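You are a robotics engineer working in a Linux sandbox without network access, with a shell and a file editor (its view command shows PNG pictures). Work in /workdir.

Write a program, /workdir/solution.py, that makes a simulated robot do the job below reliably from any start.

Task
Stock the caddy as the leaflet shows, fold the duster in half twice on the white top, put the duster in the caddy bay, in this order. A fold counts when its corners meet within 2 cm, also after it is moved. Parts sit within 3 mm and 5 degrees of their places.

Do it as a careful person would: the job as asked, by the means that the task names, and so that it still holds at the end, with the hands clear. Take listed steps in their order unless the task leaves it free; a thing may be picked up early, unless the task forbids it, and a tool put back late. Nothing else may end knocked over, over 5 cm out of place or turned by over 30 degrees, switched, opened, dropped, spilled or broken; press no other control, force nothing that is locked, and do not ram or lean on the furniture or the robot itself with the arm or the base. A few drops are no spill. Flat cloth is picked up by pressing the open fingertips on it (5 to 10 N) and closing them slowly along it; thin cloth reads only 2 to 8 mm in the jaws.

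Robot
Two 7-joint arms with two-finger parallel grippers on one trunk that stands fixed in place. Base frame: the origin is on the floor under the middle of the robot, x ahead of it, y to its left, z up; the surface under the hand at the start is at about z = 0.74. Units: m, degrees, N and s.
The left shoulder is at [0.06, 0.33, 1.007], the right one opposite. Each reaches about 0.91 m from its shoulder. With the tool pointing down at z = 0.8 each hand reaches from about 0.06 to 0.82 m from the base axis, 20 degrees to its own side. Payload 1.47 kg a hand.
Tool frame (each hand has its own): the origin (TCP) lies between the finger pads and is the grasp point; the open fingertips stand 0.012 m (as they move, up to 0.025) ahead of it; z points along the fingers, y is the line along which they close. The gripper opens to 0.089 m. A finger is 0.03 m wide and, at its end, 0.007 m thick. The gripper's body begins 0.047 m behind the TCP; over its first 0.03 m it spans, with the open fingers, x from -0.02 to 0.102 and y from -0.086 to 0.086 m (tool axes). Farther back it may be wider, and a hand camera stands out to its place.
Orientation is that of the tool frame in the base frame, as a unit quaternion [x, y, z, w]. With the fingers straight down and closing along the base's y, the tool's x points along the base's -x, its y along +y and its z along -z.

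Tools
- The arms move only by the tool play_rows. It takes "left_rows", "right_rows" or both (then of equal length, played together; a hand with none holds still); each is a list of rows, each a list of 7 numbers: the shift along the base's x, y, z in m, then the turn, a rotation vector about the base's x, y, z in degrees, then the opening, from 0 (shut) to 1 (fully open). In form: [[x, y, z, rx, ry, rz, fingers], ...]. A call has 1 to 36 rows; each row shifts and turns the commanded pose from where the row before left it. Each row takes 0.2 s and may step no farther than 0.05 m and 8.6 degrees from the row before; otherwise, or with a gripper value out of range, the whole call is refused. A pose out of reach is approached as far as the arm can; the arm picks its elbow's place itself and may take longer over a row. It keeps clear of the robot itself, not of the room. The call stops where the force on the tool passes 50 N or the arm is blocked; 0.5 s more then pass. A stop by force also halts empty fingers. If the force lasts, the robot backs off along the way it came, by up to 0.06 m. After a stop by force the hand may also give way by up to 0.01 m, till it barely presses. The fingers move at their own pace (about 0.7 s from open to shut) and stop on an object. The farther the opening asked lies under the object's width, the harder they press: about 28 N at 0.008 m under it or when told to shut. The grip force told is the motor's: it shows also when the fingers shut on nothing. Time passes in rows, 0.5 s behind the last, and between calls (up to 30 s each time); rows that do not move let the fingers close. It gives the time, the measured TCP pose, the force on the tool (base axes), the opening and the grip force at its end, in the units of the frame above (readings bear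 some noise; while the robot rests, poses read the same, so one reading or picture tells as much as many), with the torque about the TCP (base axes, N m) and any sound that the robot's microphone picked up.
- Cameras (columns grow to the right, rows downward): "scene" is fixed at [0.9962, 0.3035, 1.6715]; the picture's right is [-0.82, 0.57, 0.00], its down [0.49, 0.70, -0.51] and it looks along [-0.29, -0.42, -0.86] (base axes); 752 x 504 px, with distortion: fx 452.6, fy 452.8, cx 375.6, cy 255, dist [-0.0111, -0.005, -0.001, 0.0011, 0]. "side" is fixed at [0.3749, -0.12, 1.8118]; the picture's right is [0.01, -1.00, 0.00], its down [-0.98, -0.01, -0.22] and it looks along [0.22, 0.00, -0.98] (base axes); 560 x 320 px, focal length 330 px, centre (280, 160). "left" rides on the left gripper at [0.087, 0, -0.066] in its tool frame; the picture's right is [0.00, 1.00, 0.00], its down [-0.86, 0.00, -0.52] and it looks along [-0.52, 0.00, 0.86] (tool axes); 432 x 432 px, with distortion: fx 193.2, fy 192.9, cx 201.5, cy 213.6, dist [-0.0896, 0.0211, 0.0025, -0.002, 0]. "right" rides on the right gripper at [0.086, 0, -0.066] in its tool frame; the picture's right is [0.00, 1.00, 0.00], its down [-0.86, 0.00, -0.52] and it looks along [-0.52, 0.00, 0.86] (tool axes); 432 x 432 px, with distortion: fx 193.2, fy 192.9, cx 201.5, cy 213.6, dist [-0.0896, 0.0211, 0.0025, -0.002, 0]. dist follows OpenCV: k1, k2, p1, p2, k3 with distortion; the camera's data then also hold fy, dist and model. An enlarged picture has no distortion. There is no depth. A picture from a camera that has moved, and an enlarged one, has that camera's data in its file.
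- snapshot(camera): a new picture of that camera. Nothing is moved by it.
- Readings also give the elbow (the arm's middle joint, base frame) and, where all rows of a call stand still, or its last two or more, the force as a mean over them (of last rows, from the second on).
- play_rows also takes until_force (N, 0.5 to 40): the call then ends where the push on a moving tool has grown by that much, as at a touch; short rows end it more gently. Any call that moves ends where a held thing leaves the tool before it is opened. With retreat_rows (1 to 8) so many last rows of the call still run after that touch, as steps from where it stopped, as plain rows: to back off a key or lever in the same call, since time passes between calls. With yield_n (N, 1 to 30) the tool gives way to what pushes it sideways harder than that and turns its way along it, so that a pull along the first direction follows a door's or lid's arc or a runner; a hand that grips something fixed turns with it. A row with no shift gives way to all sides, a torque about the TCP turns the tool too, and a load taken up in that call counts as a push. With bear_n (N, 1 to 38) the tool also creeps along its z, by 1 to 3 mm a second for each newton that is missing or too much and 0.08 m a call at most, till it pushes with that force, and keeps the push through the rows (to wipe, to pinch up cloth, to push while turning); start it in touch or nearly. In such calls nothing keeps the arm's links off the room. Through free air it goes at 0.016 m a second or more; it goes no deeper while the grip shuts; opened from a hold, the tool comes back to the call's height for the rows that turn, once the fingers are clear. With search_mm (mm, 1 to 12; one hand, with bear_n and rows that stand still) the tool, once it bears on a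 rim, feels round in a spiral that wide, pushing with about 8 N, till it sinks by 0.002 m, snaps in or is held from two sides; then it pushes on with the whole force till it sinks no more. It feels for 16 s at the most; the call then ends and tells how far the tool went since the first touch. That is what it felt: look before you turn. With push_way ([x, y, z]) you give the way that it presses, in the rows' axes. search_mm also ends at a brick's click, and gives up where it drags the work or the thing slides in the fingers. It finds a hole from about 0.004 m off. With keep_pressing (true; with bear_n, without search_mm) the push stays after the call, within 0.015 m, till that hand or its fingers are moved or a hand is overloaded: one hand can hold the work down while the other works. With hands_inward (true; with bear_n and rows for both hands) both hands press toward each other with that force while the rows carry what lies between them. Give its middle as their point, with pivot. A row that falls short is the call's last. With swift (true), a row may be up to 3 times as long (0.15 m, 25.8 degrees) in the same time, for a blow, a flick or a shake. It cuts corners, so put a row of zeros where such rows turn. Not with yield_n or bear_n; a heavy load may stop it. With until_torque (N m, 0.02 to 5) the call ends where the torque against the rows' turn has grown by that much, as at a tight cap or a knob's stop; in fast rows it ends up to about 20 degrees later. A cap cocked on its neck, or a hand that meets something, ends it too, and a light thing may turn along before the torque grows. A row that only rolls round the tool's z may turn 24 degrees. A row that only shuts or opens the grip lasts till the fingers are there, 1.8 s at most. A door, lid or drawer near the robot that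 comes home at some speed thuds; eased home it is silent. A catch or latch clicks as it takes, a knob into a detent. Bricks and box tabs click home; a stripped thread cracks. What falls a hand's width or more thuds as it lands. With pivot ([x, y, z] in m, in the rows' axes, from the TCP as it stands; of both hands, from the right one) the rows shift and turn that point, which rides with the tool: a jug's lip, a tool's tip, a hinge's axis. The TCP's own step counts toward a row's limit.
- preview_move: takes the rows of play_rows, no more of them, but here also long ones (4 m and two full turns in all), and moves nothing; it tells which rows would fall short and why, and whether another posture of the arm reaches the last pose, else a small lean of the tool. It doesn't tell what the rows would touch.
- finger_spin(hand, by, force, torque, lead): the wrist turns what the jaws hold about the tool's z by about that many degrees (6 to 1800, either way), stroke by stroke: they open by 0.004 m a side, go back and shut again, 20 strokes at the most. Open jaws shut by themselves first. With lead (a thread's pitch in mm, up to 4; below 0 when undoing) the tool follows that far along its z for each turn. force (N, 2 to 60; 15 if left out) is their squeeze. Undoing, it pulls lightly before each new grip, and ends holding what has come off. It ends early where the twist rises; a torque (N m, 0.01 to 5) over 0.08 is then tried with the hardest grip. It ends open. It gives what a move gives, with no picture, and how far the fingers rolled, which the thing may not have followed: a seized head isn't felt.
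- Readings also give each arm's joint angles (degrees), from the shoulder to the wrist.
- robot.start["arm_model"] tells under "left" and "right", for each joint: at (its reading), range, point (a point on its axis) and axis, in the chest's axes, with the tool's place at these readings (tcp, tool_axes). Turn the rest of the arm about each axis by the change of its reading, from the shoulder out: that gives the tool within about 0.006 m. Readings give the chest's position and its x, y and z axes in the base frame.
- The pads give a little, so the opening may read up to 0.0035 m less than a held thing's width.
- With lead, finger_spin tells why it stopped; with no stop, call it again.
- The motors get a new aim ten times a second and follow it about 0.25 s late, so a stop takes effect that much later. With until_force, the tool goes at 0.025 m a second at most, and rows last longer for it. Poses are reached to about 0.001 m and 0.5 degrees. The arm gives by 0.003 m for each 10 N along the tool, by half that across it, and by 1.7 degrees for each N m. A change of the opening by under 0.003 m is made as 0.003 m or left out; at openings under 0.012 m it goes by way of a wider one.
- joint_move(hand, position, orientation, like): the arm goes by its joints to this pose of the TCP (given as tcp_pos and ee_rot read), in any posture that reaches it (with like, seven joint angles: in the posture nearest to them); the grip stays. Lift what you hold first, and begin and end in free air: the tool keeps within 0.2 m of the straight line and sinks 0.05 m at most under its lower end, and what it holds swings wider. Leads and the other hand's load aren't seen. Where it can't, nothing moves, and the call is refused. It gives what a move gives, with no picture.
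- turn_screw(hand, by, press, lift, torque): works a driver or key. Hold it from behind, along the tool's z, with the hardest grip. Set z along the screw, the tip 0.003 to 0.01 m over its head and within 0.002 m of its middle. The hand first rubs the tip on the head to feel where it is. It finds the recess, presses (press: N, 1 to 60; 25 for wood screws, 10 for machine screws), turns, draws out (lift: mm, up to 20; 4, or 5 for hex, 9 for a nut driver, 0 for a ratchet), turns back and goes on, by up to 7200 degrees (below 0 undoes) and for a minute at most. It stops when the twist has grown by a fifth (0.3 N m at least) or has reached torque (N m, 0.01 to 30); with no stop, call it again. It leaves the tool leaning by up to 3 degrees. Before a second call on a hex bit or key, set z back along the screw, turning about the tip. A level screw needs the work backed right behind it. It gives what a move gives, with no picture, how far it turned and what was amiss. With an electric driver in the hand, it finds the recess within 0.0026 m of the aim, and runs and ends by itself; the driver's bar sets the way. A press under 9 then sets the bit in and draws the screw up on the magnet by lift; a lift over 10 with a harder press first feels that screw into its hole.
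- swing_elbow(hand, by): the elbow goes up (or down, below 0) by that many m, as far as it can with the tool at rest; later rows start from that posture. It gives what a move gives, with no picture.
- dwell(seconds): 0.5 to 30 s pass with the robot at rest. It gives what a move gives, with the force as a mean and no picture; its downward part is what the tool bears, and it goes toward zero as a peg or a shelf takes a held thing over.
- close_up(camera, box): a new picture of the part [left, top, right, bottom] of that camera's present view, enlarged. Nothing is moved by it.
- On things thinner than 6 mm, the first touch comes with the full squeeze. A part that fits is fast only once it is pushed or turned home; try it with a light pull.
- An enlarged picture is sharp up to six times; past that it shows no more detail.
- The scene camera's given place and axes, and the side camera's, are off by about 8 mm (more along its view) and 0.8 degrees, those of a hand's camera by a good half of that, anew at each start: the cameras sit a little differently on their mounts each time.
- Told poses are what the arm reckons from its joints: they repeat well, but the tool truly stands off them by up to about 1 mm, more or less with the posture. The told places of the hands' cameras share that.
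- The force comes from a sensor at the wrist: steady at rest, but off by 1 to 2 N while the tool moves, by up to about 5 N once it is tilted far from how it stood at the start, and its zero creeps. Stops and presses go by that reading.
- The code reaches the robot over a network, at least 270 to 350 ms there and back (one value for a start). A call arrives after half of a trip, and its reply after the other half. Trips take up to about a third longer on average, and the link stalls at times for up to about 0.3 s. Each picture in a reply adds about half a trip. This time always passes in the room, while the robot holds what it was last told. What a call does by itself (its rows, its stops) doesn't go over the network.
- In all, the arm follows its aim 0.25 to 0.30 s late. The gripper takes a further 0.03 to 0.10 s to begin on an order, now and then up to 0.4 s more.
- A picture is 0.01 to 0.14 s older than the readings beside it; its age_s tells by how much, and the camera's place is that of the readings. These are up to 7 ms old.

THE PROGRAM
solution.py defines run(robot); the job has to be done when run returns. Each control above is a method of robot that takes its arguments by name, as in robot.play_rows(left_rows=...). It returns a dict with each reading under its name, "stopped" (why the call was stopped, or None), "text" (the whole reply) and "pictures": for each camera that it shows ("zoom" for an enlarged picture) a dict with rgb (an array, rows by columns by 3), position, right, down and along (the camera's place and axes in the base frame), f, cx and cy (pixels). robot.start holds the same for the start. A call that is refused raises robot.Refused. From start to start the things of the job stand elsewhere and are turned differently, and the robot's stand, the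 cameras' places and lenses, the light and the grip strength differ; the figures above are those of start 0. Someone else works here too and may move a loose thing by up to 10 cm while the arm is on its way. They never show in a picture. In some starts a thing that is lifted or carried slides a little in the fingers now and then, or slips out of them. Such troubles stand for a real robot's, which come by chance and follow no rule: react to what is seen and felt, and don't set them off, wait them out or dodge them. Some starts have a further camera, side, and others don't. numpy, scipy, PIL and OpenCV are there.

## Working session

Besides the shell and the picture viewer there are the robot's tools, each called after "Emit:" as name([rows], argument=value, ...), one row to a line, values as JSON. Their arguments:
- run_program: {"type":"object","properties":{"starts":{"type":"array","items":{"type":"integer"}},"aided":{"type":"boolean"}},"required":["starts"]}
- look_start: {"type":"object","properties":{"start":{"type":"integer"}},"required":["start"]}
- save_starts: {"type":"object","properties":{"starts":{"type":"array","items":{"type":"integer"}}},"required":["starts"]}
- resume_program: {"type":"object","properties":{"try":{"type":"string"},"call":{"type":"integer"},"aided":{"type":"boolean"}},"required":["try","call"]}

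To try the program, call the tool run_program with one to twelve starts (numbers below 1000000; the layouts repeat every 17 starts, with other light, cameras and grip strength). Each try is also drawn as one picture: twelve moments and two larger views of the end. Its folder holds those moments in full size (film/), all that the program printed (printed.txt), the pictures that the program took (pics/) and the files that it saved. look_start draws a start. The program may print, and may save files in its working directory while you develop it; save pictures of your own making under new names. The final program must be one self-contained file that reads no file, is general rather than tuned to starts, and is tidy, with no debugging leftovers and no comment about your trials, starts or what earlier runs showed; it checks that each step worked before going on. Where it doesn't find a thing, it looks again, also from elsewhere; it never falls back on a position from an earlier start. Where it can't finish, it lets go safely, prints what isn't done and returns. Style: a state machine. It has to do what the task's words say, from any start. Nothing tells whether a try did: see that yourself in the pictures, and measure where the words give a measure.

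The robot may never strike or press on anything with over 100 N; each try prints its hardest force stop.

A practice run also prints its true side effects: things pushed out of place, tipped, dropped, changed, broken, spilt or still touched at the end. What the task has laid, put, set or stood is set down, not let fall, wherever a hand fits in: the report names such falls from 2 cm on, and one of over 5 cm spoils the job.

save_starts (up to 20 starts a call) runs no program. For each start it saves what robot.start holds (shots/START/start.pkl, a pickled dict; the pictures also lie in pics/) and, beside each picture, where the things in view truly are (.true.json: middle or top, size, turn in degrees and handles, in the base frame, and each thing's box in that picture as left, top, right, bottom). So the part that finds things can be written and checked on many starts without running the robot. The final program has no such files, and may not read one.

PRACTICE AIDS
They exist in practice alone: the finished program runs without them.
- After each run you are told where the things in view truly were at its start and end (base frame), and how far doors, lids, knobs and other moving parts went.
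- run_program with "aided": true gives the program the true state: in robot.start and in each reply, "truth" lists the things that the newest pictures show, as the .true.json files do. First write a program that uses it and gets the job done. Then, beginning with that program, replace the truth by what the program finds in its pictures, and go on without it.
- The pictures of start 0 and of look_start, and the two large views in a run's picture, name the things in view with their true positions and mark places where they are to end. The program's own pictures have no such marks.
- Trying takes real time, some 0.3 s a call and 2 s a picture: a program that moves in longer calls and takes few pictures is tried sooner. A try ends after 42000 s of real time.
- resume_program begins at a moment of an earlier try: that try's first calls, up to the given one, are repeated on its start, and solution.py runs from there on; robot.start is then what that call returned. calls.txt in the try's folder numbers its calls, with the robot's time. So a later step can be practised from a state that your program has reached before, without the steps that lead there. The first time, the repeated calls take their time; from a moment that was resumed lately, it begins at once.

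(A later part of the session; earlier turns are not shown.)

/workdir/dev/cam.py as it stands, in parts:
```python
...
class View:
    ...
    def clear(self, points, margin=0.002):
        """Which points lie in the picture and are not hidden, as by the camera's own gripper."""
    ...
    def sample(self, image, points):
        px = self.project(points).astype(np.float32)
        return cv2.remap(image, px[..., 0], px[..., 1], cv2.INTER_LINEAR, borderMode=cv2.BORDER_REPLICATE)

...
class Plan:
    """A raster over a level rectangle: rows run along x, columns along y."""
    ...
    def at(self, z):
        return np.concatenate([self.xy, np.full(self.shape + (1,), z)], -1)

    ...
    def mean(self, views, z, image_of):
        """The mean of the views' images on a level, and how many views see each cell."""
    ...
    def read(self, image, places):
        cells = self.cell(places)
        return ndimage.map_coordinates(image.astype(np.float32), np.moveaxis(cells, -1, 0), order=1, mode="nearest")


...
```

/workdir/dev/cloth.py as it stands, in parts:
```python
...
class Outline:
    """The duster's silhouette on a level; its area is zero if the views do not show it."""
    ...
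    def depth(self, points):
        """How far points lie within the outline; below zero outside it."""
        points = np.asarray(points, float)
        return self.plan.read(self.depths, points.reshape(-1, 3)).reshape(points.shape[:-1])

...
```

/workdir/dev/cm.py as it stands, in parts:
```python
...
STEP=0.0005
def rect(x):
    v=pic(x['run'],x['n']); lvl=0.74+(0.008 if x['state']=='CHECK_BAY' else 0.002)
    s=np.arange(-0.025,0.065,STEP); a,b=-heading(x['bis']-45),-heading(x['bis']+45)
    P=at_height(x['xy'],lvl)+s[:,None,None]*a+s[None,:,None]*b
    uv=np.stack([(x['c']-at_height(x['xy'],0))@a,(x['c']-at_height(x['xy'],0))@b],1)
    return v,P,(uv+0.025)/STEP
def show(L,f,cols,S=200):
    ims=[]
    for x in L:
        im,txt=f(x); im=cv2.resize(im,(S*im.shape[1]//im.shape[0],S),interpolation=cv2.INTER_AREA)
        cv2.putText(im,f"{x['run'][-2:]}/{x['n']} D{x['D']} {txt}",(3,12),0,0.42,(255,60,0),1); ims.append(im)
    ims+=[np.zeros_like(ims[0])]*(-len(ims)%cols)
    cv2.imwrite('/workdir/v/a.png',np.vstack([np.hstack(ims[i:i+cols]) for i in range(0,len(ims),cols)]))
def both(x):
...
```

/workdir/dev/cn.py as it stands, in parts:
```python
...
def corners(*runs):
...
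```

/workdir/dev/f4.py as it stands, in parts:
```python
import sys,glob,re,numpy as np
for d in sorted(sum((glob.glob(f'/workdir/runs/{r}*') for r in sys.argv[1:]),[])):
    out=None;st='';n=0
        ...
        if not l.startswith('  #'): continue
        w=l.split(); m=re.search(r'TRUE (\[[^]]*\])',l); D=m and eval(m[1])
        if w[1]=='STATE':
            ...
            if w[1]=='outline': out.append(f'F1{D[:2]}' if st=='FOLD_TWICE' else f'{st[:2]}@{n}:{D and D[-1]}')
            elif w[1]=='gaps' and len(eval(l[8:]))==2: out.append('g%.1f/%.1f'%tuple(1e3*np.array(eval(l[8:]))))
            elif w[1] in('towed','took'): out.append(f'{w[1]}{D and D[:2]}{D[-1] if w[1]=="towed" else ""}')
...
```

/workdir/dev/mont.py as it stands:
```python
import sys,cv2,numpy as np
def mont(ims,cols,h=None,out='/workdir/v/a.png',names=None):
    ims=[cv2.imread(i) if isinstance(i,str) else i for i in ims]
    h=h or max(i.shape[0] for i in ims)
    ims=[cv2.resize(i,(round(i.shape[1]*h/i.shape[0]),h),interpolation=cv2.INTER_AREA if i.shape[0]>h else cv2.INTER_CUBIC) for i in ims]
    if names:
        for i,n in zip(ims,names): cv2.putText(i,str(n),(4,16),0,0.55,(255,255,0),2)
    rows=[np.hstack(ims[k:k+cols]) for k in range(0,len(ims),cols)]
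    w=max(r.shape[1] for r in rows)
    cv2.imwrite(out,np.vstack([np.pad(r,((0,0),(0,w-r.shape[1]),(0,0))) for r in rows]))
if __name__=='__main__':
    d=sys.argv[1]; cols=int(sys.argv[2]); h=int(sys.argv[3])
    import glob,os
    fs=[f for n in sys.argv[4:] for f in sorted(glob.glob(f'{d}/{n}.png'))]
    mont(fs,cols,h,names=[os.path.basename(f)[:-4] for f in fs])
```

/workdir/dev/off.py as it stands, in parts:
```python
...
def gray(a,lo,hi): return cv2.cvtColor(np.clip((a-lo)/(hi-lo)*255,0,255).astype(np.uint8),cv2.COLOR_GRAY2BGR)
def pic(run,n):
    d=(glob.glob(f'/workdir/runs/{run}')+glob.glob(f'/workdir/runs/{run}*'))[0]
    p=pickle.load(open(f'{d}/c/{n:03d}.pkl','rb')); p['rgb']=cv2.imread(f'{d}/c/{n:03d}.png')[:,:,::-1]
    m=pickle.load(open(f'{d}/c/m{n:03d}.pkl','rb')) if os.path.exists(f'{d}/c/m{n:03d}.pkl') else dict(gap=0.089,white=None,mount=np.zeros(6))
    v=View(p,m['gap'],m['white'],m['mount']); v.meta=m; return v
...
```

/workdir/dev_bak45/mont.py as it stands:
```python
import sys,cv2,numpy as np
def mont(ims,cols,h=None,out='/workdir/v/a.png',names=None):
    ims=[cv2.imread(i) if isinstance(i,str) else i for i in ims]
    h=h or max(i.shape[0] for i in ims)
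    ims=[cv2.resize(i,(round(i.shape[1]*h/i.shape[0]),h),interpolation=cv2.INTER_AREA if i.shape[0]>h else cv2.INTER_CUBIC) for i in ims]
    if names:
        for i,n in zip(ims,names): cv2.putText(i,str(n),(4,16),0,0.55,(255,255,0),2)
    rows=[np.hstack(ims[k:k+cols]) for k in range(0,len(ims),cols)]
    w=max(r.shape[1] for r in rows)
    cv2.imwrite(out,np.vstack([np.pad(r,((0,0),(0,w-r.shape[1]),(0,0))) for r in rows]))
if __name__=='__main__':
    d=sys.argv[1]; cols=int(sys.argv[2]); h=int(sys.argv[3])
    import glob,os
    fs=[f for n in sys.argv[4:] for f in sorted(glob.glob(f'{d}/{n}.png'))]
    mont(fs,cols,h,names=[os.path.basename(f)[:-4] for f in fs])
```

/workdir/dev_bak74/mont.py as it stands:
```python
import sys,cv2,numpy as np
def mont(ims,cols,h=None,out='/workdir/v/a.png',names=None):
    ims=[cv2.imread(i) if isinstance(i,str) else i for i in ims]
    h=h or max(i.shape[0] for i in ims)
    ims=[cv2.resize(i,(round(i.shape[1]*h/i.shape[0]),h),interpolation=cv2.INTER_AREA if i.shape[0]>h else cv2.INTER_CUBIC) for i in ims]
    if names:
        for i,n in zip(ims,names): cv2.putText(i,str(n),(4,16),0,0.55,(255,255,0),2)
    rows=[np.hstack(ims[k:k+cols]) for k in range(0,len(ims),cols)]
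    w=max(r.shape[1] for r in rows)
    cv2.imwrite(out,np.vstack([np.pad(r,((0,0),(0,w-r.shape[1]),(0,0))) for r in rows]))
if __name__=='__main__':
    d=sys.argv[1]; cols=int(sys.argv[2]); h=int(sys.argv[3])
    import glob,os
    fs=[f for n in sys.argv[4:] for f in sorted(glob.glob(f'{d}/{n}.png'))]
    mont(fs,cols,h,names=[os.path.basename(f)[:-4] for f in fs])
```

View /workdir/v/b.png

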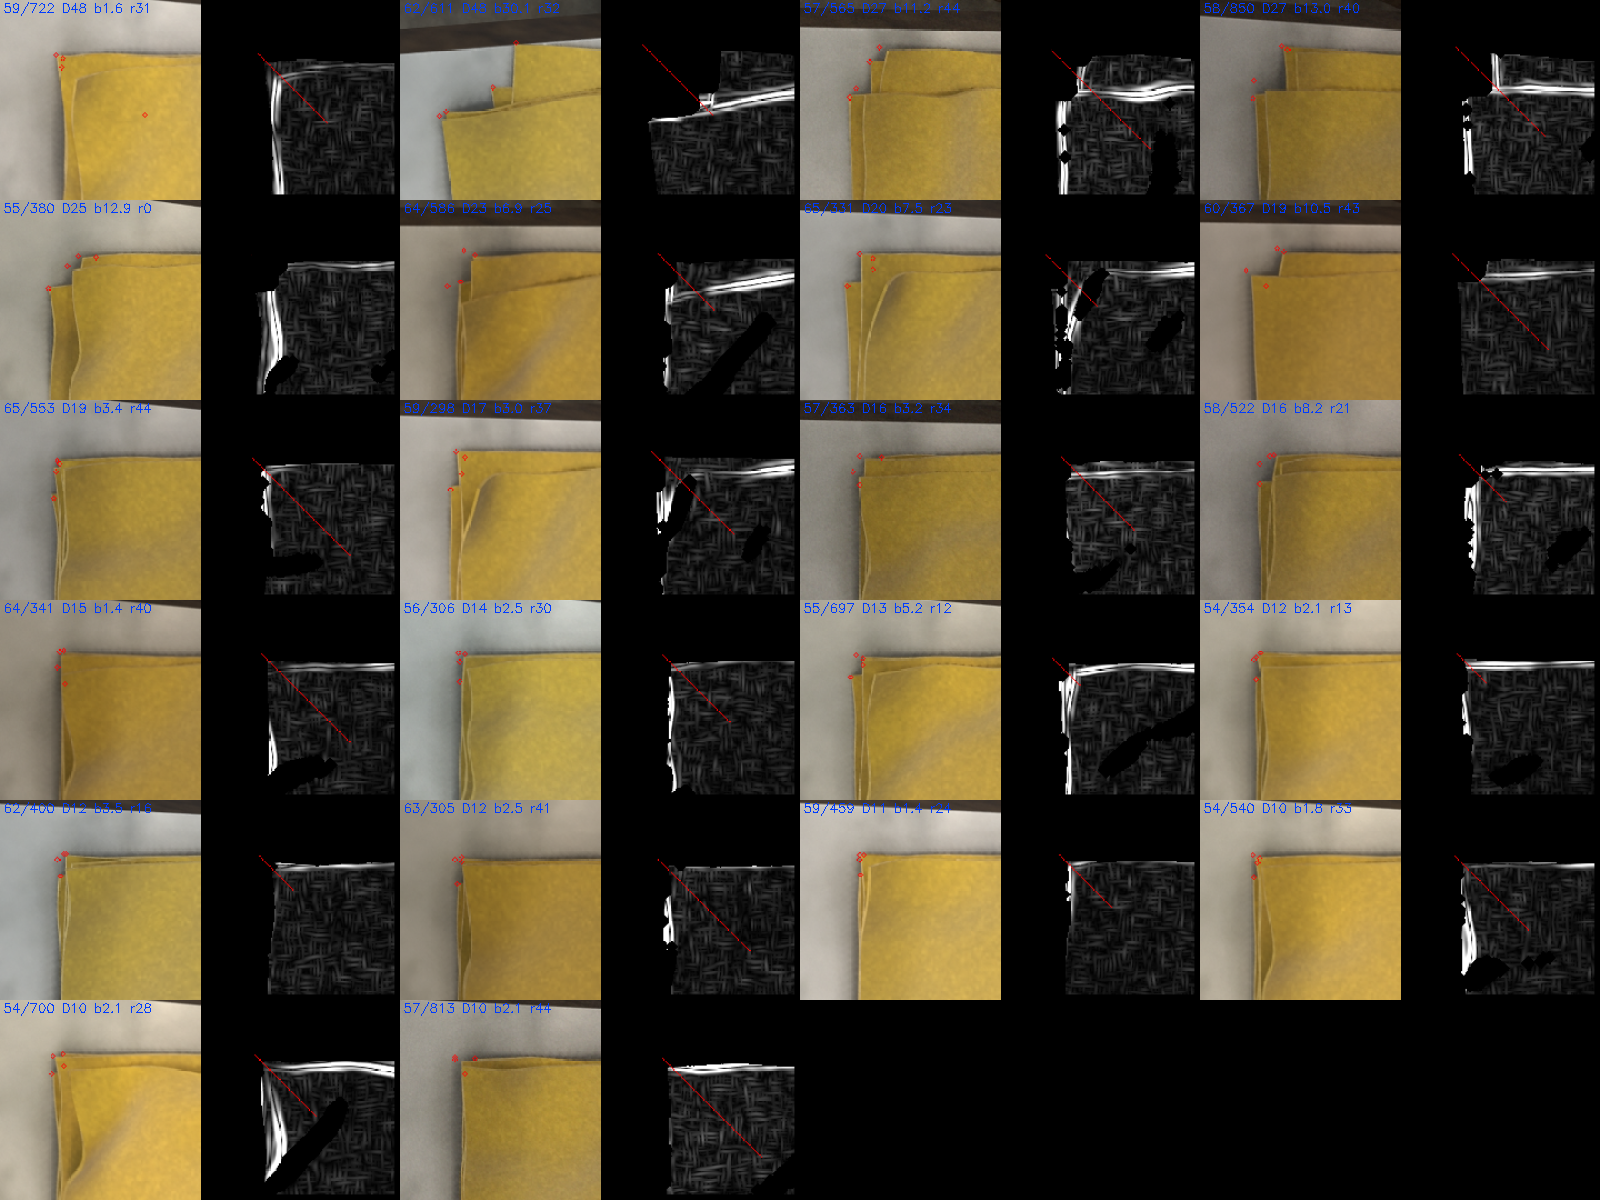

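```bash
cd /workdir/dev && cat > cm3.py <<'E'
exec(open('cm.py').read().rsplit('if __name__',1)[0])
def measure(v,P,thr=0.016):
    cloth=(v.sample(v.yellow.astype(np.float32),P)>0.12)&v.clear(P)
    cloth=ndimage.binary_opening(cloth,iterations=1)
    cloth=np.maximum.accumulate(np.maximum.accumulate(cloth,0),1)
    cells=np.argwhere(cloth[:120,:120]); tip=cells.min(0)
    blunt=np.linalg.norm(cells-tip,axis=1).min()*STEP
    light=np.log(v.sample(v.light.astype(np.float32),P)+0.02)
    G=lambda s: ndimage.gaussian_filter(light,s)
    lines=np.maximum(G((3,5))-G((1,5)),G((5,3))-G((5,1)))
    k=np.arange(0,min(80,175-tip.max())); d=lines[tip[0]+k,tip[1]+k]
    hit=k[d>thr]
    return blunt*1e3,(hit.max() if len(hit) else 0)/2,d[40:].max()
if __name__=='__main__':
  C=corners(*sys.argv[1:])
  for st in ('STOW','CHECK_BAY','FOLD_TWICE'):
    G=collections.OrderedDict()
    for x in C:
        if x['state']==st: G.setdefault((x['run'],tuple(x['xy'])),[]).append(x)
    out=[]
    for g in sorted(G.values(),key=lambda g:g[0]['D']):
        out.append('%s/%d D%d '%(g[0]['run'][-2:],g[0]['n'],g[0]['D'])+' '.join('b%.1f r%.0f n%.0f'%(b,r,n*1e3) for b,r,n in [measure(*rect(x)[:2]) for x in g]))
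    print(st); print((' | ' if st=='FOLD_TWICE' else '\n').join(out))
E
python3 cm3.py 074
```

```text
STOW
54/538 D10 b2.5 r6 n5 b1.8 r0 n6 b1.4 r0 n8
54/698 D10 b2.8 r8 n4 b2.1 r0 n10 b1.4 r0 n7
57/811 D10 b3.2 r6 n7 b1.8 r4 n10 b2.1 r2 n7
59/457 D11 b1.4 r6 n8 b0.7 r3 n9 b1.1 r4 n12
54/352 D12 b2.2 r8 n6 b1.8 r6 n7 b1.4 r6 n9
62/398 D12 b4.0 r8 n3 b4.0 r2 n2 b3.5 r3 n5
63/303 D12 b2.5 r4 n3 b2.5 r2 n3 b2.5 r0 n7
55/695 D13 b5.5 r12 n6 b5.1 r12 n6 b4.0 r9 n7
56/304 D14 b3.2 r7 n5 b2.1 r0 n11 b1.4 r3 n8
64/339 D15 b0.7 r10 n6 b0.7 r0 n7 b1.4 r2 n9
57/361 D16 b4.2 r12 n6 b3.5 r9 n9 b3.4 r2 n11
58/520 D16 b8.1 r12 n8 b7.9 r8 n9 b7.6 r6 n8
59/296 D17 b3.6 r16 n11 b3.5 r16 n11 b3.0 r14 n11
60/365 D19 b10.5 r12 n5 b10.0 r12 n6 b10.5 r12 n6
65/551 D19 b3.2 r6 n7 b3.2 r8 n6 b3.2 r6 n6
65/329 D20 b8.1 r20 n19 b7.0 r19 n12 b6.5 r16 n7
64/584 D23 b7.6 r20 n37 b6.7 r5 n8 b6.3 r4 n10
55/378 D25 b14.3 r13 n7 b13.6 r10 n6 b11.8 r9 n13
57/563 D27 b11.0 r22 n108 b11.7 r19 n6 b11.5 r12 n9
58/848 D27 b13.0 r22 n105 b12.5 r19 n8 b12.5 r17 n8
59/720 D48 b1.6 r1 n10 b1.1 r2 n13 b1.1 r10 n13
62/609 D48 b29.4 r32 n106 b30.1 r27 n64 b30.8 r26 n28
CHECK_BAY
54/734 D10 b4.1 r10 n8 b2.9 r12 n8 b3.2 r10 n11
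62/433 D11 b3.4 r16 n7 b1.1 r12 n6 b1.1 r11 n8
65/587 D15 b6.6 r13 n6 b6.6 r10 n8 b6.3 r10 n9
58/556 D16 b11.4 r10 n5 b11.2 r10 n5 b9.9 r6 n6
54/388 D17 b1.1 r11 n6 b0.7 r9 n6 b0.5 r7 n8
56/340 D17 b10.1 r13 n4 b7.4 r6 n6 b6.0 r10 n6
57/397 D18 b1.6 r10 n14 b2.5 r8 n9 b2.7 r8 n11
64/620 D19 b10.6 r21 n90 b8.5 r18 n8 b6.2 r15 n8
65/365 D29 b4.5 r16 n11 b4.1 r12 n13 b4.5 r12 n14
62/653 D43 b14.3 r20 n35 b15.1 r18 n5 b17.2 r19 n8
54/574 D82 b0.7 r6 n7 b1.1 r4 n9 b1.1 r6 n9
59/493 D137 b0.7 r0 n8 b0.7 r0 n10 b1.4 r0 n11
58/884 D140 b0.7 r1 n9 b0.7 r0 n8 b0.7 r0 n9
55/414 D151 b16.0 r19 n3 b14.8 r12 n6 b9.4 r8 n8
57/847 D155 b8.9 r24 n75 b6.1 r18 n5 b4.0 r14 n8
57/599 D156 b5.3 r4 n7 b3.6 r4 n9 b3.2 r2 n6
59/332 D163 b3.6 r12 n9 b1.4 r14 n7 b1.4 r12 n8
59/756 D170 b5.4 r13 n5 b4.5 r10 n7 b3.5 r8 n12
64/375 D172 b1.1 r18 n6 b1.1 r16 n6 b1.8 r15 n6
63/339 D183 b3.2 r16 n4 b2.5 r14 n5 b3.2 r10 n8
FOLD_TWICE
59/269 D1 b2.8 r4 n7 | 54/511 D2 b1.8 r0 n6 | 57/536 D2 b2.5 r3 n5 | 60/338 D2 b3.5 r2 n7 | 59/430 D3 b3.6 r2 n4 | 61/401 D3 b2.1 r3 n7 | 62/368 D3 b4.9 r4 n6 | 54/322 D4 b1.1 r2 n8 | 58/490 D4 b2.5 r2 n5 | 58/697 D4 b2.2 r4 n5 | 62/579 D4 b2.9 r2 n5 | 64/557 D4 b5.3 r2 n4 | 54/508 D5 b1.6 r6 n12 | 54/671 D5 b1.1 r1 n4 | 56/617 D5 b7.8 r6 n7 | 57/331 D5 b3.0 r6 n13 | 61/398 D5 b2.5 r6 n11 | 64/309 D5 b2.1 r5 n11 | 64/312 D5 b2.5 r2 n9 | 65/302 D5 b1.6 r1 n5 | 54/325 D6 b3.0 r2 n6 | 55/348 D6 b4.9 r4 n8 | 56/274 D6 b3.0 r7 n7 | 56/277 D6 b0.7 r5 n4 | 57/334 D6 b2.1 r4 n5 | 57/533 D6 b4.3 r6 n8 | 62/371 D6 b1.1 r8 n7 | 65/869 D6 b2.8 r2 n8 | 58/493 D7 b4.0 r9 n8 | 63/273 D7 b0.5 r1 n4 | 65/521 D7 b1.1 r4 n7 | 55/665 D8 b2.5 r8 n8 | 57/781 D8 b2.1 r2 n6 | 57/784 D8 b3.5 r4 n8 | 58/821 D8 b2.8 r4 n6 | 59/693 D8 b6.5 r4 n7 | 60/335 D8 b2.7 r2 n4 | 62/582 D8 b3.0 r2 n5 | 63/276 D8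 b3.5 r6 n7 | 63/475 D8 b5.1 r10 n5 | 63/478 D8 b2.1 r6 n4 | 55/668 D9 b12.4 r8 n7 | 56/620 D9 b3.0 r10 n9 | 58/700 D9 b3.5 r11 n10 | 58/818 D9 b1.1 r0 n6 | 59/427 D9 b2.1 r7 n7 | 64/554 D9 b4.3 r10 n9 | 54/668 D10 b3.0 r10 n5 | 65/524 D10 b1.4 r10 n6 | 65/681 D10 b0.7 r10 n6 | 59/690 D13 b1.4 r12 n7 | 59/266 D16 b2.1 r16 n13 | 65/299 D16 b0.7 r14 n13 | 65/872 D18 b5.8 r20 n18 | 55/351 D20 b9.7 r6 n9 | 65/684 D20 b12.5 r10 n7
```

```bash
cd /workdir/dev && cat seq.py; python3 seq.py 074 | cut -c1-420
```

```text
import sys,glob,re
for d in sorted(glob.glob(f'/workdir/runs/{sys.argv[1]}_*'),key=lambda d:int(d.split('start')[-1])):
    out=[];st='';pic=0
    for l in open(d+'/log.txt'):
        m=re.match(r'(\d+) pic right',l)
        if m: pic=m.group(1)
        if not l.startswith('  #'): continue
        w=l.split()
        if w[1]=='STATE': st=w[2]
        elif w[1]=='outline':
            D=re.search(r'TRUE \[(.*?)\]',l); D=D and [int(x) for x in D.group(1).split(',')]
            if st in('OPEN_OUT','FOLD_ONCE'): out.append(f'{pic}:{w[2][1:]}')
            elif st=='FOLD_TWICE': out.append(f'F1@{pic}{D[:2] if D else ""}'.replace(' ',''))
            else: out.append(f'{st[:2]}@{pic}[{D[-1] if D else ""}]')
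        elif w[1]=='VARIANT': out.append('v'+w[3][2:])
        elif w[1]=='SUCCESS': out.append('OK')
        elif w[1]=='BY': out[-1]+=w[2][0]
        elif w[1]=='TROUBLE' and st not in('STOCK','FIND_CADDY','CHECK_STOCK'): out.append('!'+'_'.join(w[3:5]))
    print(d.split('start')[-1],' '.join(out))
54 219:.21D 249:.55D 280:.79E 300:.79 F1@319[4,6] ST@349[12] ST@366[12] CH@385[17] OK 395:.28D 413:.36D 444:.47P 466:.78E 486:.79 F1@505[2,5] ST@535[10] ST@552[9] CH@571[82] OK 581:.26D 596:.29D 626:.66E 646:.79 F1@665[5,10] ST@695[10] ST@712[9] CH@731[10] OK 741:.26D 756:.24D 776:.33D 807:.2D 838:.4D 869:.53D 910:.5D
55 189:.21D 223:.55D 254:.43D 275:.32D 306:.66E 326:.8 F1@345[6,20] ST@375[25] ST@392[26] CH@411[151] OK 421:.27D 436:.21D 456:.24D 477:.29D 508:.33D 539:.48D 570:.56P 592:.39D 623:.67E 643:.79 F1@662[8,9] ST@692[13] ST@709[21] CH@728[26]D 745:.21D 763:.3D
56 181:.21D 201:.33D 232:.76E 252:.78 F1@271[6,6] ST@301[14] ST@318[18] CH@337[17] OK 347:.27D 362:.24D 392:.44D 433:.47D 464:.36D 495:.61E 515:.77D !slipped_out 534:.62D 575:.63E 595:.77 F1@614[5,9] ST@644[193]D 675:.28D 696:.24D 717:.3D 738:.34D
57 196:.21D 216:.25D 237:.28D 258:.24D 289:.68E 309:.79 F1@328[5,6] ST@358[16] ST@375[16] CH@394[18] OK 404:.27D 419:.24D 439:.21D 460:.34D 491:.8E 511:.79 F1@530[2,6] ST@560[27] ST@577[26] CH@596[156] OK 606:.25D 621:.31D 651:.6P !pose_was 667:.6D 708:.48D 739:.71E 759:.78 F1@778[8,8] ST@808[10] ST@825[14] CH@844[155] OK
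58 252:.21D 272:.29D 293:.26D 314:.27D 355:.55D 386:.59D 417:.37D 448:.67E 468:.79 F1@487[4,7] ST@517[16] ST@534[16] CH@553[16] OK 563:.26D 583:.29D 614:.45D 655:.75E 675:.78 F1@694[4,9] ST@724[50]D 745:.21D 776:.69E 796:.8 F1@815[8,9] ST@845[27] ST@862[26] CH@881[140] OK
59 194:.21D 224:.76E 244:.78 F1@263[1,16] ST@293[17] ST@310[21] CH@329[163] OK 339:.26D 355:.19D 385:.66E 405:.77 F1@424[3,9] ST@454[11] ST@471[16] CH@490[137] OK 500:.25D 515:.25D 545:.34D 576:.39D 597:.31D 628:.7E 648:.78E 668:.79 F1@687[8,13] ST@717[48] ST@734[56] CH@753[170] OK 763:.25D 778:.26D 798:.26D 819:.32D 850:.42D
60 181:.21D 201:.32D 232:.91D 263:.61P 288:.73E 313:.7 F1@332[2,8] ST@362[19] ST@378[19] CH@397[20]D 413:.25D 433:.34D 454:.47D 475:.4D 506:.61D 537:.38D 568:.54P 590:.4D 621:.35D 652:.31D 673:.32D
61 179:.21D 199:.27D 220:.25D 241:.28D 272:.64D 303:.59P 325:.44D 356:.76E 376:.78 F1@395[3,5] !fingers_did 427:.43D 448:.28D 475:.28D 505:.71E 525:.72D 561:.34D 582:.23D 603:.33D 634:.27D
62 250:.21D 270:.39D 291:.41D 326:.85E 346:.79 F1@365[3,6] ST@395[12] ST@411[17] CH@430[11] OK 440:.26D 455:.25D 479:.31D 510:.73P 537:.83E 557:.79 F1@576[4,8] ST@606[48] ST@623[46] ST@631[43] CH@650[43] OK 660:.28D 675:.22D 695:.27D 716:.33D 747:.32D 778:.4D 809:.33D 830:.3D
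63 179:.21D 209:.57P 231:.79E 251:.75 F1@270[7,8] ST@300[12] ST@317[13] CH@336[183] OK 346:.26D 361:.24D 381:.21D 402:.3D 433:.76E 453:.79 F1@472[8,8] ST@502[52]D 533:.25D 554:.27D 575:.38D 596:.27D 627:.56D 658:.83D 679:.34D 710:.27D
64 184:.21D 214:.68D 245:.57P 267:.82E 287:.81 F1@306[5,5] ST@336[15] ST@353[14] CH@372[172] OK 382:.26D 397:.3D 437:.6P 459:.78D 490:.49P 512:.81E 532:.79 F1@551[4,9] ST@581[23] ST@598[23] CH@617[19] OK 627:.28D 643:.33D 673:.52P 698:.69D 729:.52D 760:.75E 780:.68D
65 205:.21D 235:.65P 257:.83E 277:.79 F1@296[5,16] ST@326[20] ST@343[19] CH@362[29] OK 372:.28D 387:.31D 417:.57D 448:.54D 479:.7E 499:.78 F1@518[7,10] ST@548[19] ST@565[20] CH@584[15] OK 594:.26D 609:.13D 639:.9E 659:.78 F1@678[10,20] ST@708[49]D 733:.24D 764:.49P 786:.4D 827:.78E 847:.81 F1@866[6,18] ST@896[42]D
```

```bash
cd /workdir/dev && cat > tw.py <<'E'
exec(open('off.py').read())
import re
rows=[]
for d in sorted(sum((glob.glob(f'/workdir/runs/{r}*') for r in sys.argv[2:]),[])):
    n=0;cur=None;prev=st=''
    for l in open(d+'/log.txt'):
        m=re.match(r'(\d+) pic',l)
        if m: n=int(m[1])
        w=l.split()
        if len(w)<2 or w[0]!='#': continue
        m=re.search(r'TRUE (\[[^]]*\])',l); D=m and eval(m[1])
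        if w[1]=='towed': cur=dict(run=os.path.basename(d),towed=n,a=D[1],res=99); rows.append(cur)
        elif cur and w[1]=='gaps': cur.setdefault('g','%.1f/%.1f'%tuple(1e3*np.array(eval(l[8:]))))
        elif cur and w[1]=='took': cur['took']=n; cur['b']=D[1]
        elif cur and w[1]=='outline': cur['res']=D[-1]; cur=None
rows=[r for r in sorted(rows,key=lambda r:r['res']) if r['a']<=13]
ims=[]
for r in rows:
    im=cv2.resize(cv2.imread(f"/workdir/runs/{r['run']}/c/{r[sys.argv[1]]:03d}.png"),(290,290),interpolation=cv2.INTER_AREA)
    cv2.putText(im,f"{r['run'][-2:]}/{r['towed']} {r['a']}>{r['b']}>{r['res']} g{r['g']}",(3,14),0,0.5,(255,0,0),1); ims.append(im)
n=6; ims+=[np.zeros_like(ims[0])]*(-len(ims)%n)
cv2.imwrite('/workdir/v/a.png',np.vstack([np.hstack(ims[i:i+n]) for i in range(0,len(ims),n)]))
E
python3 tw.py towed 074
```

```text
(no output)
```

View /workdir/v/a.png

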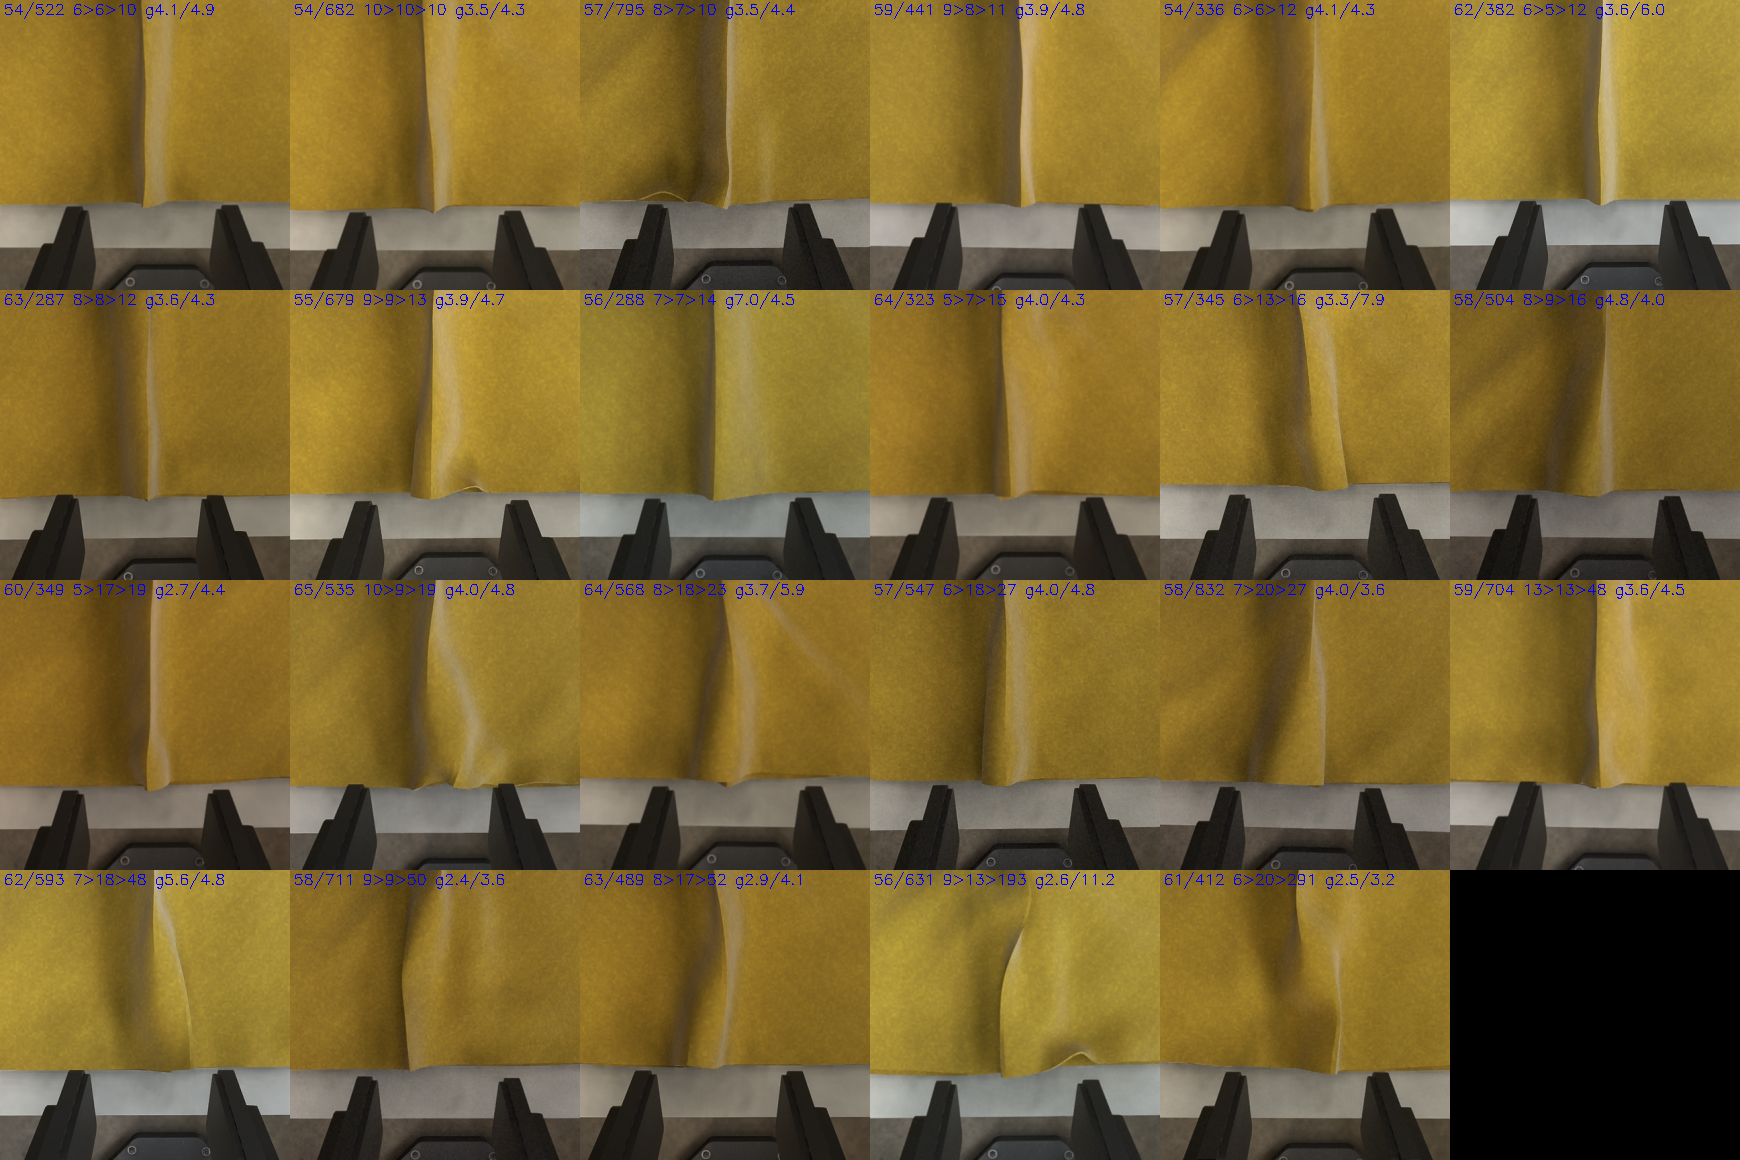

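```bash
cd /workdir/dev && python3 - <<'E'
import glob,re,numpy as np,math
rows=[]
for d in sorted(glob.glob('/workdir/runs/074*')):
    st='';n=0;cur=None
    L=list(open(d+'/log.txt'))
    for i,l in enumerate(L):
        w=l.split()
        if l[:1].isdigit(): n=int(w[0])
        if len(w)<2 or w[0]!='#': continue
        m=re.search(r'TRUE (\[[^]]*\]) (\[\[.*)',l); D=m and eval(m[1]); 
        if w[1]=='STATE': st=w[2]
        if w[1]=='outline' and st=='FOLD_TWICE': c=np.array(eval(m[2]),float); c[:,0]+=496.5; cur=dict(s=d[-2:],n=n,F1=D[:2],c=c,res=999)
        elif cur and w[1]=='box' and st=='FOLD_TWICE': cur['box']=[float(x) for x in re.findall(r'-?\d+\.?\d*(?:e-?\d+)?',l)]
        elif cur and w[1]=='pinch' and w[2]=='left':
            v=[float(x) for x in re.findall(r'-?\d+\.?\d*(?:e-?\d+)?',l)]; p=np.array(v[:2])*1e3; c=cur['c'][np.argsort(cur['c'][:,1])]
            a,b=c[:2,:2].mean(0),c[2:,:2].mean(0); t=(b-a)/np.linalg.norm(b-a); nn=np.array([t[1],-t[0]])
            cur['off']=(p-(a+b)/2)@t; cur['dep']=(p-(a+b)/2)@nn; cur['len']=np.linalg.norm(b-a); cur['dyaw']=v[2]-math.degrees(math.atan2(nn[1],nn[0]))
            lo=[q[np.argsort(q[:,2])] for q in (c[:2],c[2:])]
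            cur['top']=[((q[1,:2]-q[0,:2])@nn).round().astype(int).item() for q in lo],[((q[1,:2]-q[0,:2])@t).round().astype(int).item() for q in lo]
        elif cur and w[1]=='towed': cur['tow']=D[2:4]; cur['F']=[re.findall(r'F\[([^]]*)\] (g[\d.]+)',x) for x in L[i-5:i-2]]
        elif cur and w[1]=='gaps': cur.setdefault('g','%.1f/%.1f'%tuple(1e3*np.array(eval(l[8:]))))
        elif cur and w[1]=='took': cur['took']=D[1]
        elif cur and w[1]=='outline': cur['res']=D[-1]; rows.append(cur); cur=None
for r in sorted(rows,key=lambda r:r['res']):
    print(r['s'],r['n'],'res',r['res'],'F1',r['F1'],'took',r['took'],r['g'],'off %.1f dep %.0f len %.0f dyaw %.1f'%(r['off'],r['dep'],r['len'],r['dyaw']),'top-bot',r['top'],'box',[round(x*1e3) for x in r['box'][3:]],'tow',r['tow'])
E
```

```text
Traceback (most recent call last):
  File "<stdin>", line 21, in <module>
TypeError: not enough arguments for format string
```

```bash
cd /workdir/dev && cat > f5.py <<'E'
import glob,re,numpy as np,math,sys
rows=[]
for d in sorted(sum((glob.glob(f'/workdir/runs/{r}*') for r in sys.argv[1:]),[])):
    st='';n=0;cur=None
    L=list(open(d+'/log.txt'))
    for i,l in enumerate(L):
        w=l.split()
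        if l[:1].isdigit(): n=int(w[0])
        if len(w)<2 or w[0]!='#': continue
        m=re.search(r'TRUE (\[[^]]*\]) (\[\[.*)',l); D=m and eval(m[1]); 
        if w[1]=='STATE': st=w[2]
        if w[1]=='BY': cur=None
        if w[1]=='outline' and st=='FOLD_TWICE': c=np.array(eval(m[2]),float); c[:,0]+=496.5; cur=dict(s=d[-2:],n=n,F1=D[:2],c=c,res=999)
        elif cur and w[1]=='box' and st=='FOLD_TWICE': cur['box']=[float(x) for x in re.findall(r'-?\d+\.?\d*(?:e-?\d+)?',l)]
        elif cur and w[1]=='pinch' and w[2]=='left':
            v=[float(x) for x in re.findall(r'-?\d+\.?\d*(?:e-?\d+)?',l)]; p=np.array(v[:2])*1e3; c=cur['c'][np.argsort(cur['c'][:,1])]
            a,b=c[:2,:2].mean(0),c[2:,:2].mean(0); t=(b-a)/np.linalg.norm(b-a); nn=np.array([t[1],-t[0]])
            cur['off']=(p-(a+b)/2)@t; cur['dep']=(p-(a+b)/2)@nn; cur['len']=np.linalg.norm(b-a); cur['dyaw']=v[2]-math.degrees(math.atan2(nn[1],nn[0]))
            lo=[q[np.argsort(q[:,2])] for q in (c[:2],c[2:])]
            cur['top']=[((q[1,:2]-q[0,:2])@nn).round().astype(int).item() for q in lo],[((q[1,:2]-q[0,:2])@t).round().astype(int).item() for q in lo]
        elif cur and w[1]=='towed': cur['tow']=D[2:4]
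        elif cur and w[1]=='gaps' and len(eval(l[8:]))==2: cur.setdefault('g','%.1f/%.1f'%tuple(1e3*np.array(eval(l[8:]))))
        elif cur and w[1]=='took': cur['took']=D[1]
        elif cur and w[1]=='outline' and 'took' in cur: cur['res']=D[-1]; rows.append(cur); cur=None
for r in sorted(rows,key=lambda r:r['res']):
    print(r['s'],r['n'],'res',r['res'],'F1',r['F1'],'took',r['took'],r['g'],'off %.1f dep %.0f len %.0f dyaw %.1f'%(r['off'],r['dep'],r['len'],r['dyaw']),'top-bot',r['top'],'box',[round(x*1e3) for x in r['box'][3:]],'tow',r.get('tow'))
E
python3 f5.py 074 | sed 's/, / /g'
```

```text
54 505 res 10 F1 [2 5] took 6 4.1/4.9 off -0.6 dep 148 len 333 dyaw -0.3 top-bot ([-1 -1] [-1 -4]) box [165 332 172 336 5] tow [284 284]
54 665 res 10 F1 [5 10] took 10 3.5/4.3 off 2.2 dep 148 len 333 dyaw 0.2 top-bot ([0 0] [-5 -10]) box [164 333 172 336 6] tow [277 281]
57 778 res 10 F1 [8 8] took 7 3.5/4.4 off -2.0 dep 147 len 332 dyaw -1.0 top-bot ([4 1] [7 7]) box [166 334 172 338 5] tow [287 293]
59 424 res 11 F1 [3 9] took 8 3.9/4.8 off -0.9 dep 148 len 334 dyaw 0.2 top-bot ([0 0] [2 -4]) box [166 333 172 336 4] tow [285 287]
54 319 res 12 F1 [4 6] took 6 4.1/4.3 off 1.1 dep 148 len 337 dyaw -0.4 top-bot ([-1 -1] [4 3]) box [165 333 173 339 5] tow [289 292]
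62 365 res 12 F1 [3 6] took 5 3.6/6.0 off -1.5 dep 152 len 335 dyaw -0.4 top-bot ([0 -2] [4 -1]) box [167 335 173 338 3] tow [286 287]
63 270 res 12 F1 [7 8] took 8 3.6/4.3 off 0.2 dep 148 len 334 dyaw -0.6 top-bot ([-1 -1] [4 7]) box [166 331 174 334 5] tow [285 289]
55 662 res 13 F1 [8 9] took 9 3.9/4.7 off -2.8 dep 148 len 331 dyaw -0.2 top-bot ([-6 2] [-6 -6]) box [165 334 170 340 2] tow [280 286]
56 271 res 14 F1 [6 6] took 7 7.0/4.5 off -0.1 dep 148 len 332 dyaw 0.4 top-bot ([4 -1] [1 -6]) box [165 332 172 336 5] tow [290 292]
64 306 res 15 F1 [5 5] took 7 4.0/4.3 off -0.7 dep 149 len 335 dyaw -0.1 top-bot ([4 1] [2 -5]) box [166 333 172 336 4] tow [281 282]
57 328 res 16 F1 [5 6] took 13 3.3/7.9 off -0.2 dep 149 len 335 dyaw 0.2 top-bot ([-1 -2] [-3 -4]) box [167 332 174 340 6] tow [296 298]
58 487 res 16 F1 [4 7] took 9 4.8/4.0 off -0.5 dep 147 len 334 dyaw -0.1 top-bot ([-4 0] [5 4]) box [166 333 174 338 6] tow [288 292]
59 263 res 17 F1 [1 16] took 17 4.8/7.3 off -0.5 dep 147 len 333 dyaw 0.2 top-bot ([1 4] [0 -8]) box [166 332 174 336 6] tow [289 289]
60 332 res 19 F1 [2 8] took 17 2.7/4.4 off 2.1 dep 147 len 335 dyaw -0.1 top-bot ([-2 -3] [0 7]) box [166 330 174 336 7] tow [290 291]
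65 518 res 19 F1 [7 10] took 9 4.0/4.8 off -1.5 dep 147 len 332 dyaw 0.1 top-bot ([0 1] [9 1]) box [165 333 171 336 5] tow [288 289]
65 296 res 20 F1 [5 16] took 15 4.4/4.0 off -0.2 dep 146 len 336 dyaw 0.3 top-bot ([-1 7] [-5 -7]) box [165 334 170 338 10] tow [288 293]
64 551 res 23 F1 [4 9] took 18 3.7/5.9 off -2.5 dep 148 len 330 dyaw -0.4 top-bot ([-1 -1] [-3 -7]) box [164 333 172 336 4] tow [285 286]
55 345 res 25 F1 [6 20] took 30 3.1/4.7 off -2.0 dep 145 len 333 dyaw -2.2 top-bot ([-19 1] [6 6]) box [166 336 171 342 5] tow [267 272]
57 530 res 27 F1 [2 6] took 18 4.0/4.8 off 0.7 dep 148 len 336 dyaw 0.2 top-bot ([1 -2] [-2 -5]) box [166 334 173 338 6] tow [292 294]
58 815 res 27 F1 [8 9] took 20 4.0/3.6 off 2.0 dep 147 len 333 dyaw 1.0 top-bot ([-2 -5] [7 7]) box [165 333 173 340 5] tow [290 294]
65 866 res 42 F1 [6 18] took 25 6.3/7.1 off -5.5 dep 145 len 329 dyaw -1.4 top-bot ([5 -1] [12 4]) box [164 334 172 336 7] tow [287 290]
59 687 res 48 F1 [8 13] took 13 3.6/4.5 off -1.5 dep 148 len 332 dyaw -0.0 top-bot ([0 1] [-7 -9]) box [165 334 172 338 5] tow [279 285]
62 576 res 48 F1 [4 8] took 18 5.6/4.8 off -1.0 dep 150 len 333 dyaw -0.3 top-bot ([-3 1] [7 3]) box [166 335 172 340 4] tow [288 291]
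65 678 res 49 F1 [10 20] took 26 2.7/6.3 off -6.7 dep 143 len 326 dyaw -0.6 top-bot ([-8 2] [-18 -10]) box [164 334 172 344 6] tow [272 282]
58 694 res 50 F1 [4 9] took 9 2.4/3.6 off -0.5 dep 147 len 334 dyaw -0.5 top-bot ([-1 4] [6 1]) box [166 333 172 340 5] tow [295 297]
63 472 res 52 F1 [8 8] took 17 2.9/4.1 off -1.6 dep 148 len 332 dyaw -0.3 top-bot ([3 -3] [-1 -5]) box [166 334 173 338 6] tow [291 292]
56 614 res 193 F1 [5 9] took 13 2.6/11.2 off 2.9 dep 147 len 332 dyaw 0.4 top-bot ([0 1] [8 4]) box [166 333 174 340 6] tow [302 302]
61 395 res 291 F1 [3 5] took 20 2.5/3.2 off -1.5 dep 148 len 334 dyaw -0.2 top-bot ([2 -2] [-2 -4]) box [166 332 172 336 5] tow [305 305]
```

```bash
cd /workdir/dev && cat > fl.py <<'E'
exec(open('off.py').read())
import re
rows=[]
for d in sorted(sum((glob.glob(f'/workdir/runs/{r}*') for r in sys.argv[2:]),[])):
    n=0;prev=st=''
    for l in open(d+'/log.txt'):
        m=re.match(r'(\d+) pic',l)
        if m: n=int(m[1])
        w=l.split()
        if len(w)<2 or w[0]!='#': continue
        if w[1]=='STATE': prev,st=st,w[2]
        m=re.search(r'TRUE (\[[^]]*\])',l)
        if w[1]=='outline' and st==sys.argv[1] and prev!=st and m: rows.append((eval(m[1])[-1],os.path.basename(d),n))
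ims=[]
for D,run,n in sorted(rows):
    v=pic(run,n); o=Outline([v],0.752 if sys.argv[1]=='CHECK_BAY' else 0.746)
    plan=Plan(o.middle-0.1,o.middle+0.1,0.001); P=plan.at(o.level)
    light=np.log(v.sample(v.light.astype(np.float32),P)+0.02)
    g=np.hypot(*np.gradient(ndimage.gaussian_filter(light,1.0)))
    inner=o.depth(P)>0.02
    val=np.sort(g[inner])[-40]
    im=np.hstack([v.sample(v.rgb,P)[:,:,::-1],gray(g*(o.depth(P)>0.004),0,0.04)])
    cv2.putText(im,f'{run[-2:]}/{n} D{D} g{val*1e3:.0f}',(3,14),0,0.5,(255,100,0),1); ims.append(im)
n=4; ims+=[np.zeros_like(ims[0])]*(-len(ims)%n)
cv2.imwrite('/workdir/v/a.png',np.vstack([np.hstack(ims[i:i+n]) for i in range(0,len(ims),n)]))
E
python3 fl.py CHECK_BAY 074; grep -h -B3 "# towed" ../runs/074*/log.txt | grep -c gaps; for s in 56 58 60 61 63; do grep -E "# (gaps|towed)" ../runs/074_start$s/log.txt | grep -A1 -B1 towed | grep gaps | cut -c10- | tr '\n' ' '; echo; done
```

```text
28
[0.007] [0.007, 0.0045] [0.0026] [0.0026, 0.0112] 
[0.0048] [0.0048, 0.004] [0.0024] [0.0024, 0.0036] [0.004] [0.004, 0.0036] 
[0.0027] [0.0027, 0.0044] 
[0.0025] [0.0025, 0.0032] 
[0.0036] [0.0036, 0.0043] [0.0029] [0.0029, 0.0041] Traceback (most recent call last):
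  File "/workdir/dev/fl.py", line 25, in <module>
    cv2.imwrite('/workdir/v/a.png',np.vstack([np.hstack(ims[i:i+n]) for i in range(0,len(ims),n)]))
                                   ~~~~~~~~~^^^^^^^^^^^^^^^^^^^^^^^^^^^^^^^^^^^^^^^^^^^^^^^^^^^^^^
    return _nx.concatenate(arrs, 0, dtype=dtype, casting=casting)
           ~~~~~~~~~~~~~~~^^^^^^^^^^^^^^^^^^^^^^^^^^^^^^^^^^^^^^^
ValueError: all the input array dimensions except for the concatenation axis must match exactly, but along dimension 1, the array at index 0 has size 1604 and the array at index 1 has size 1602
```

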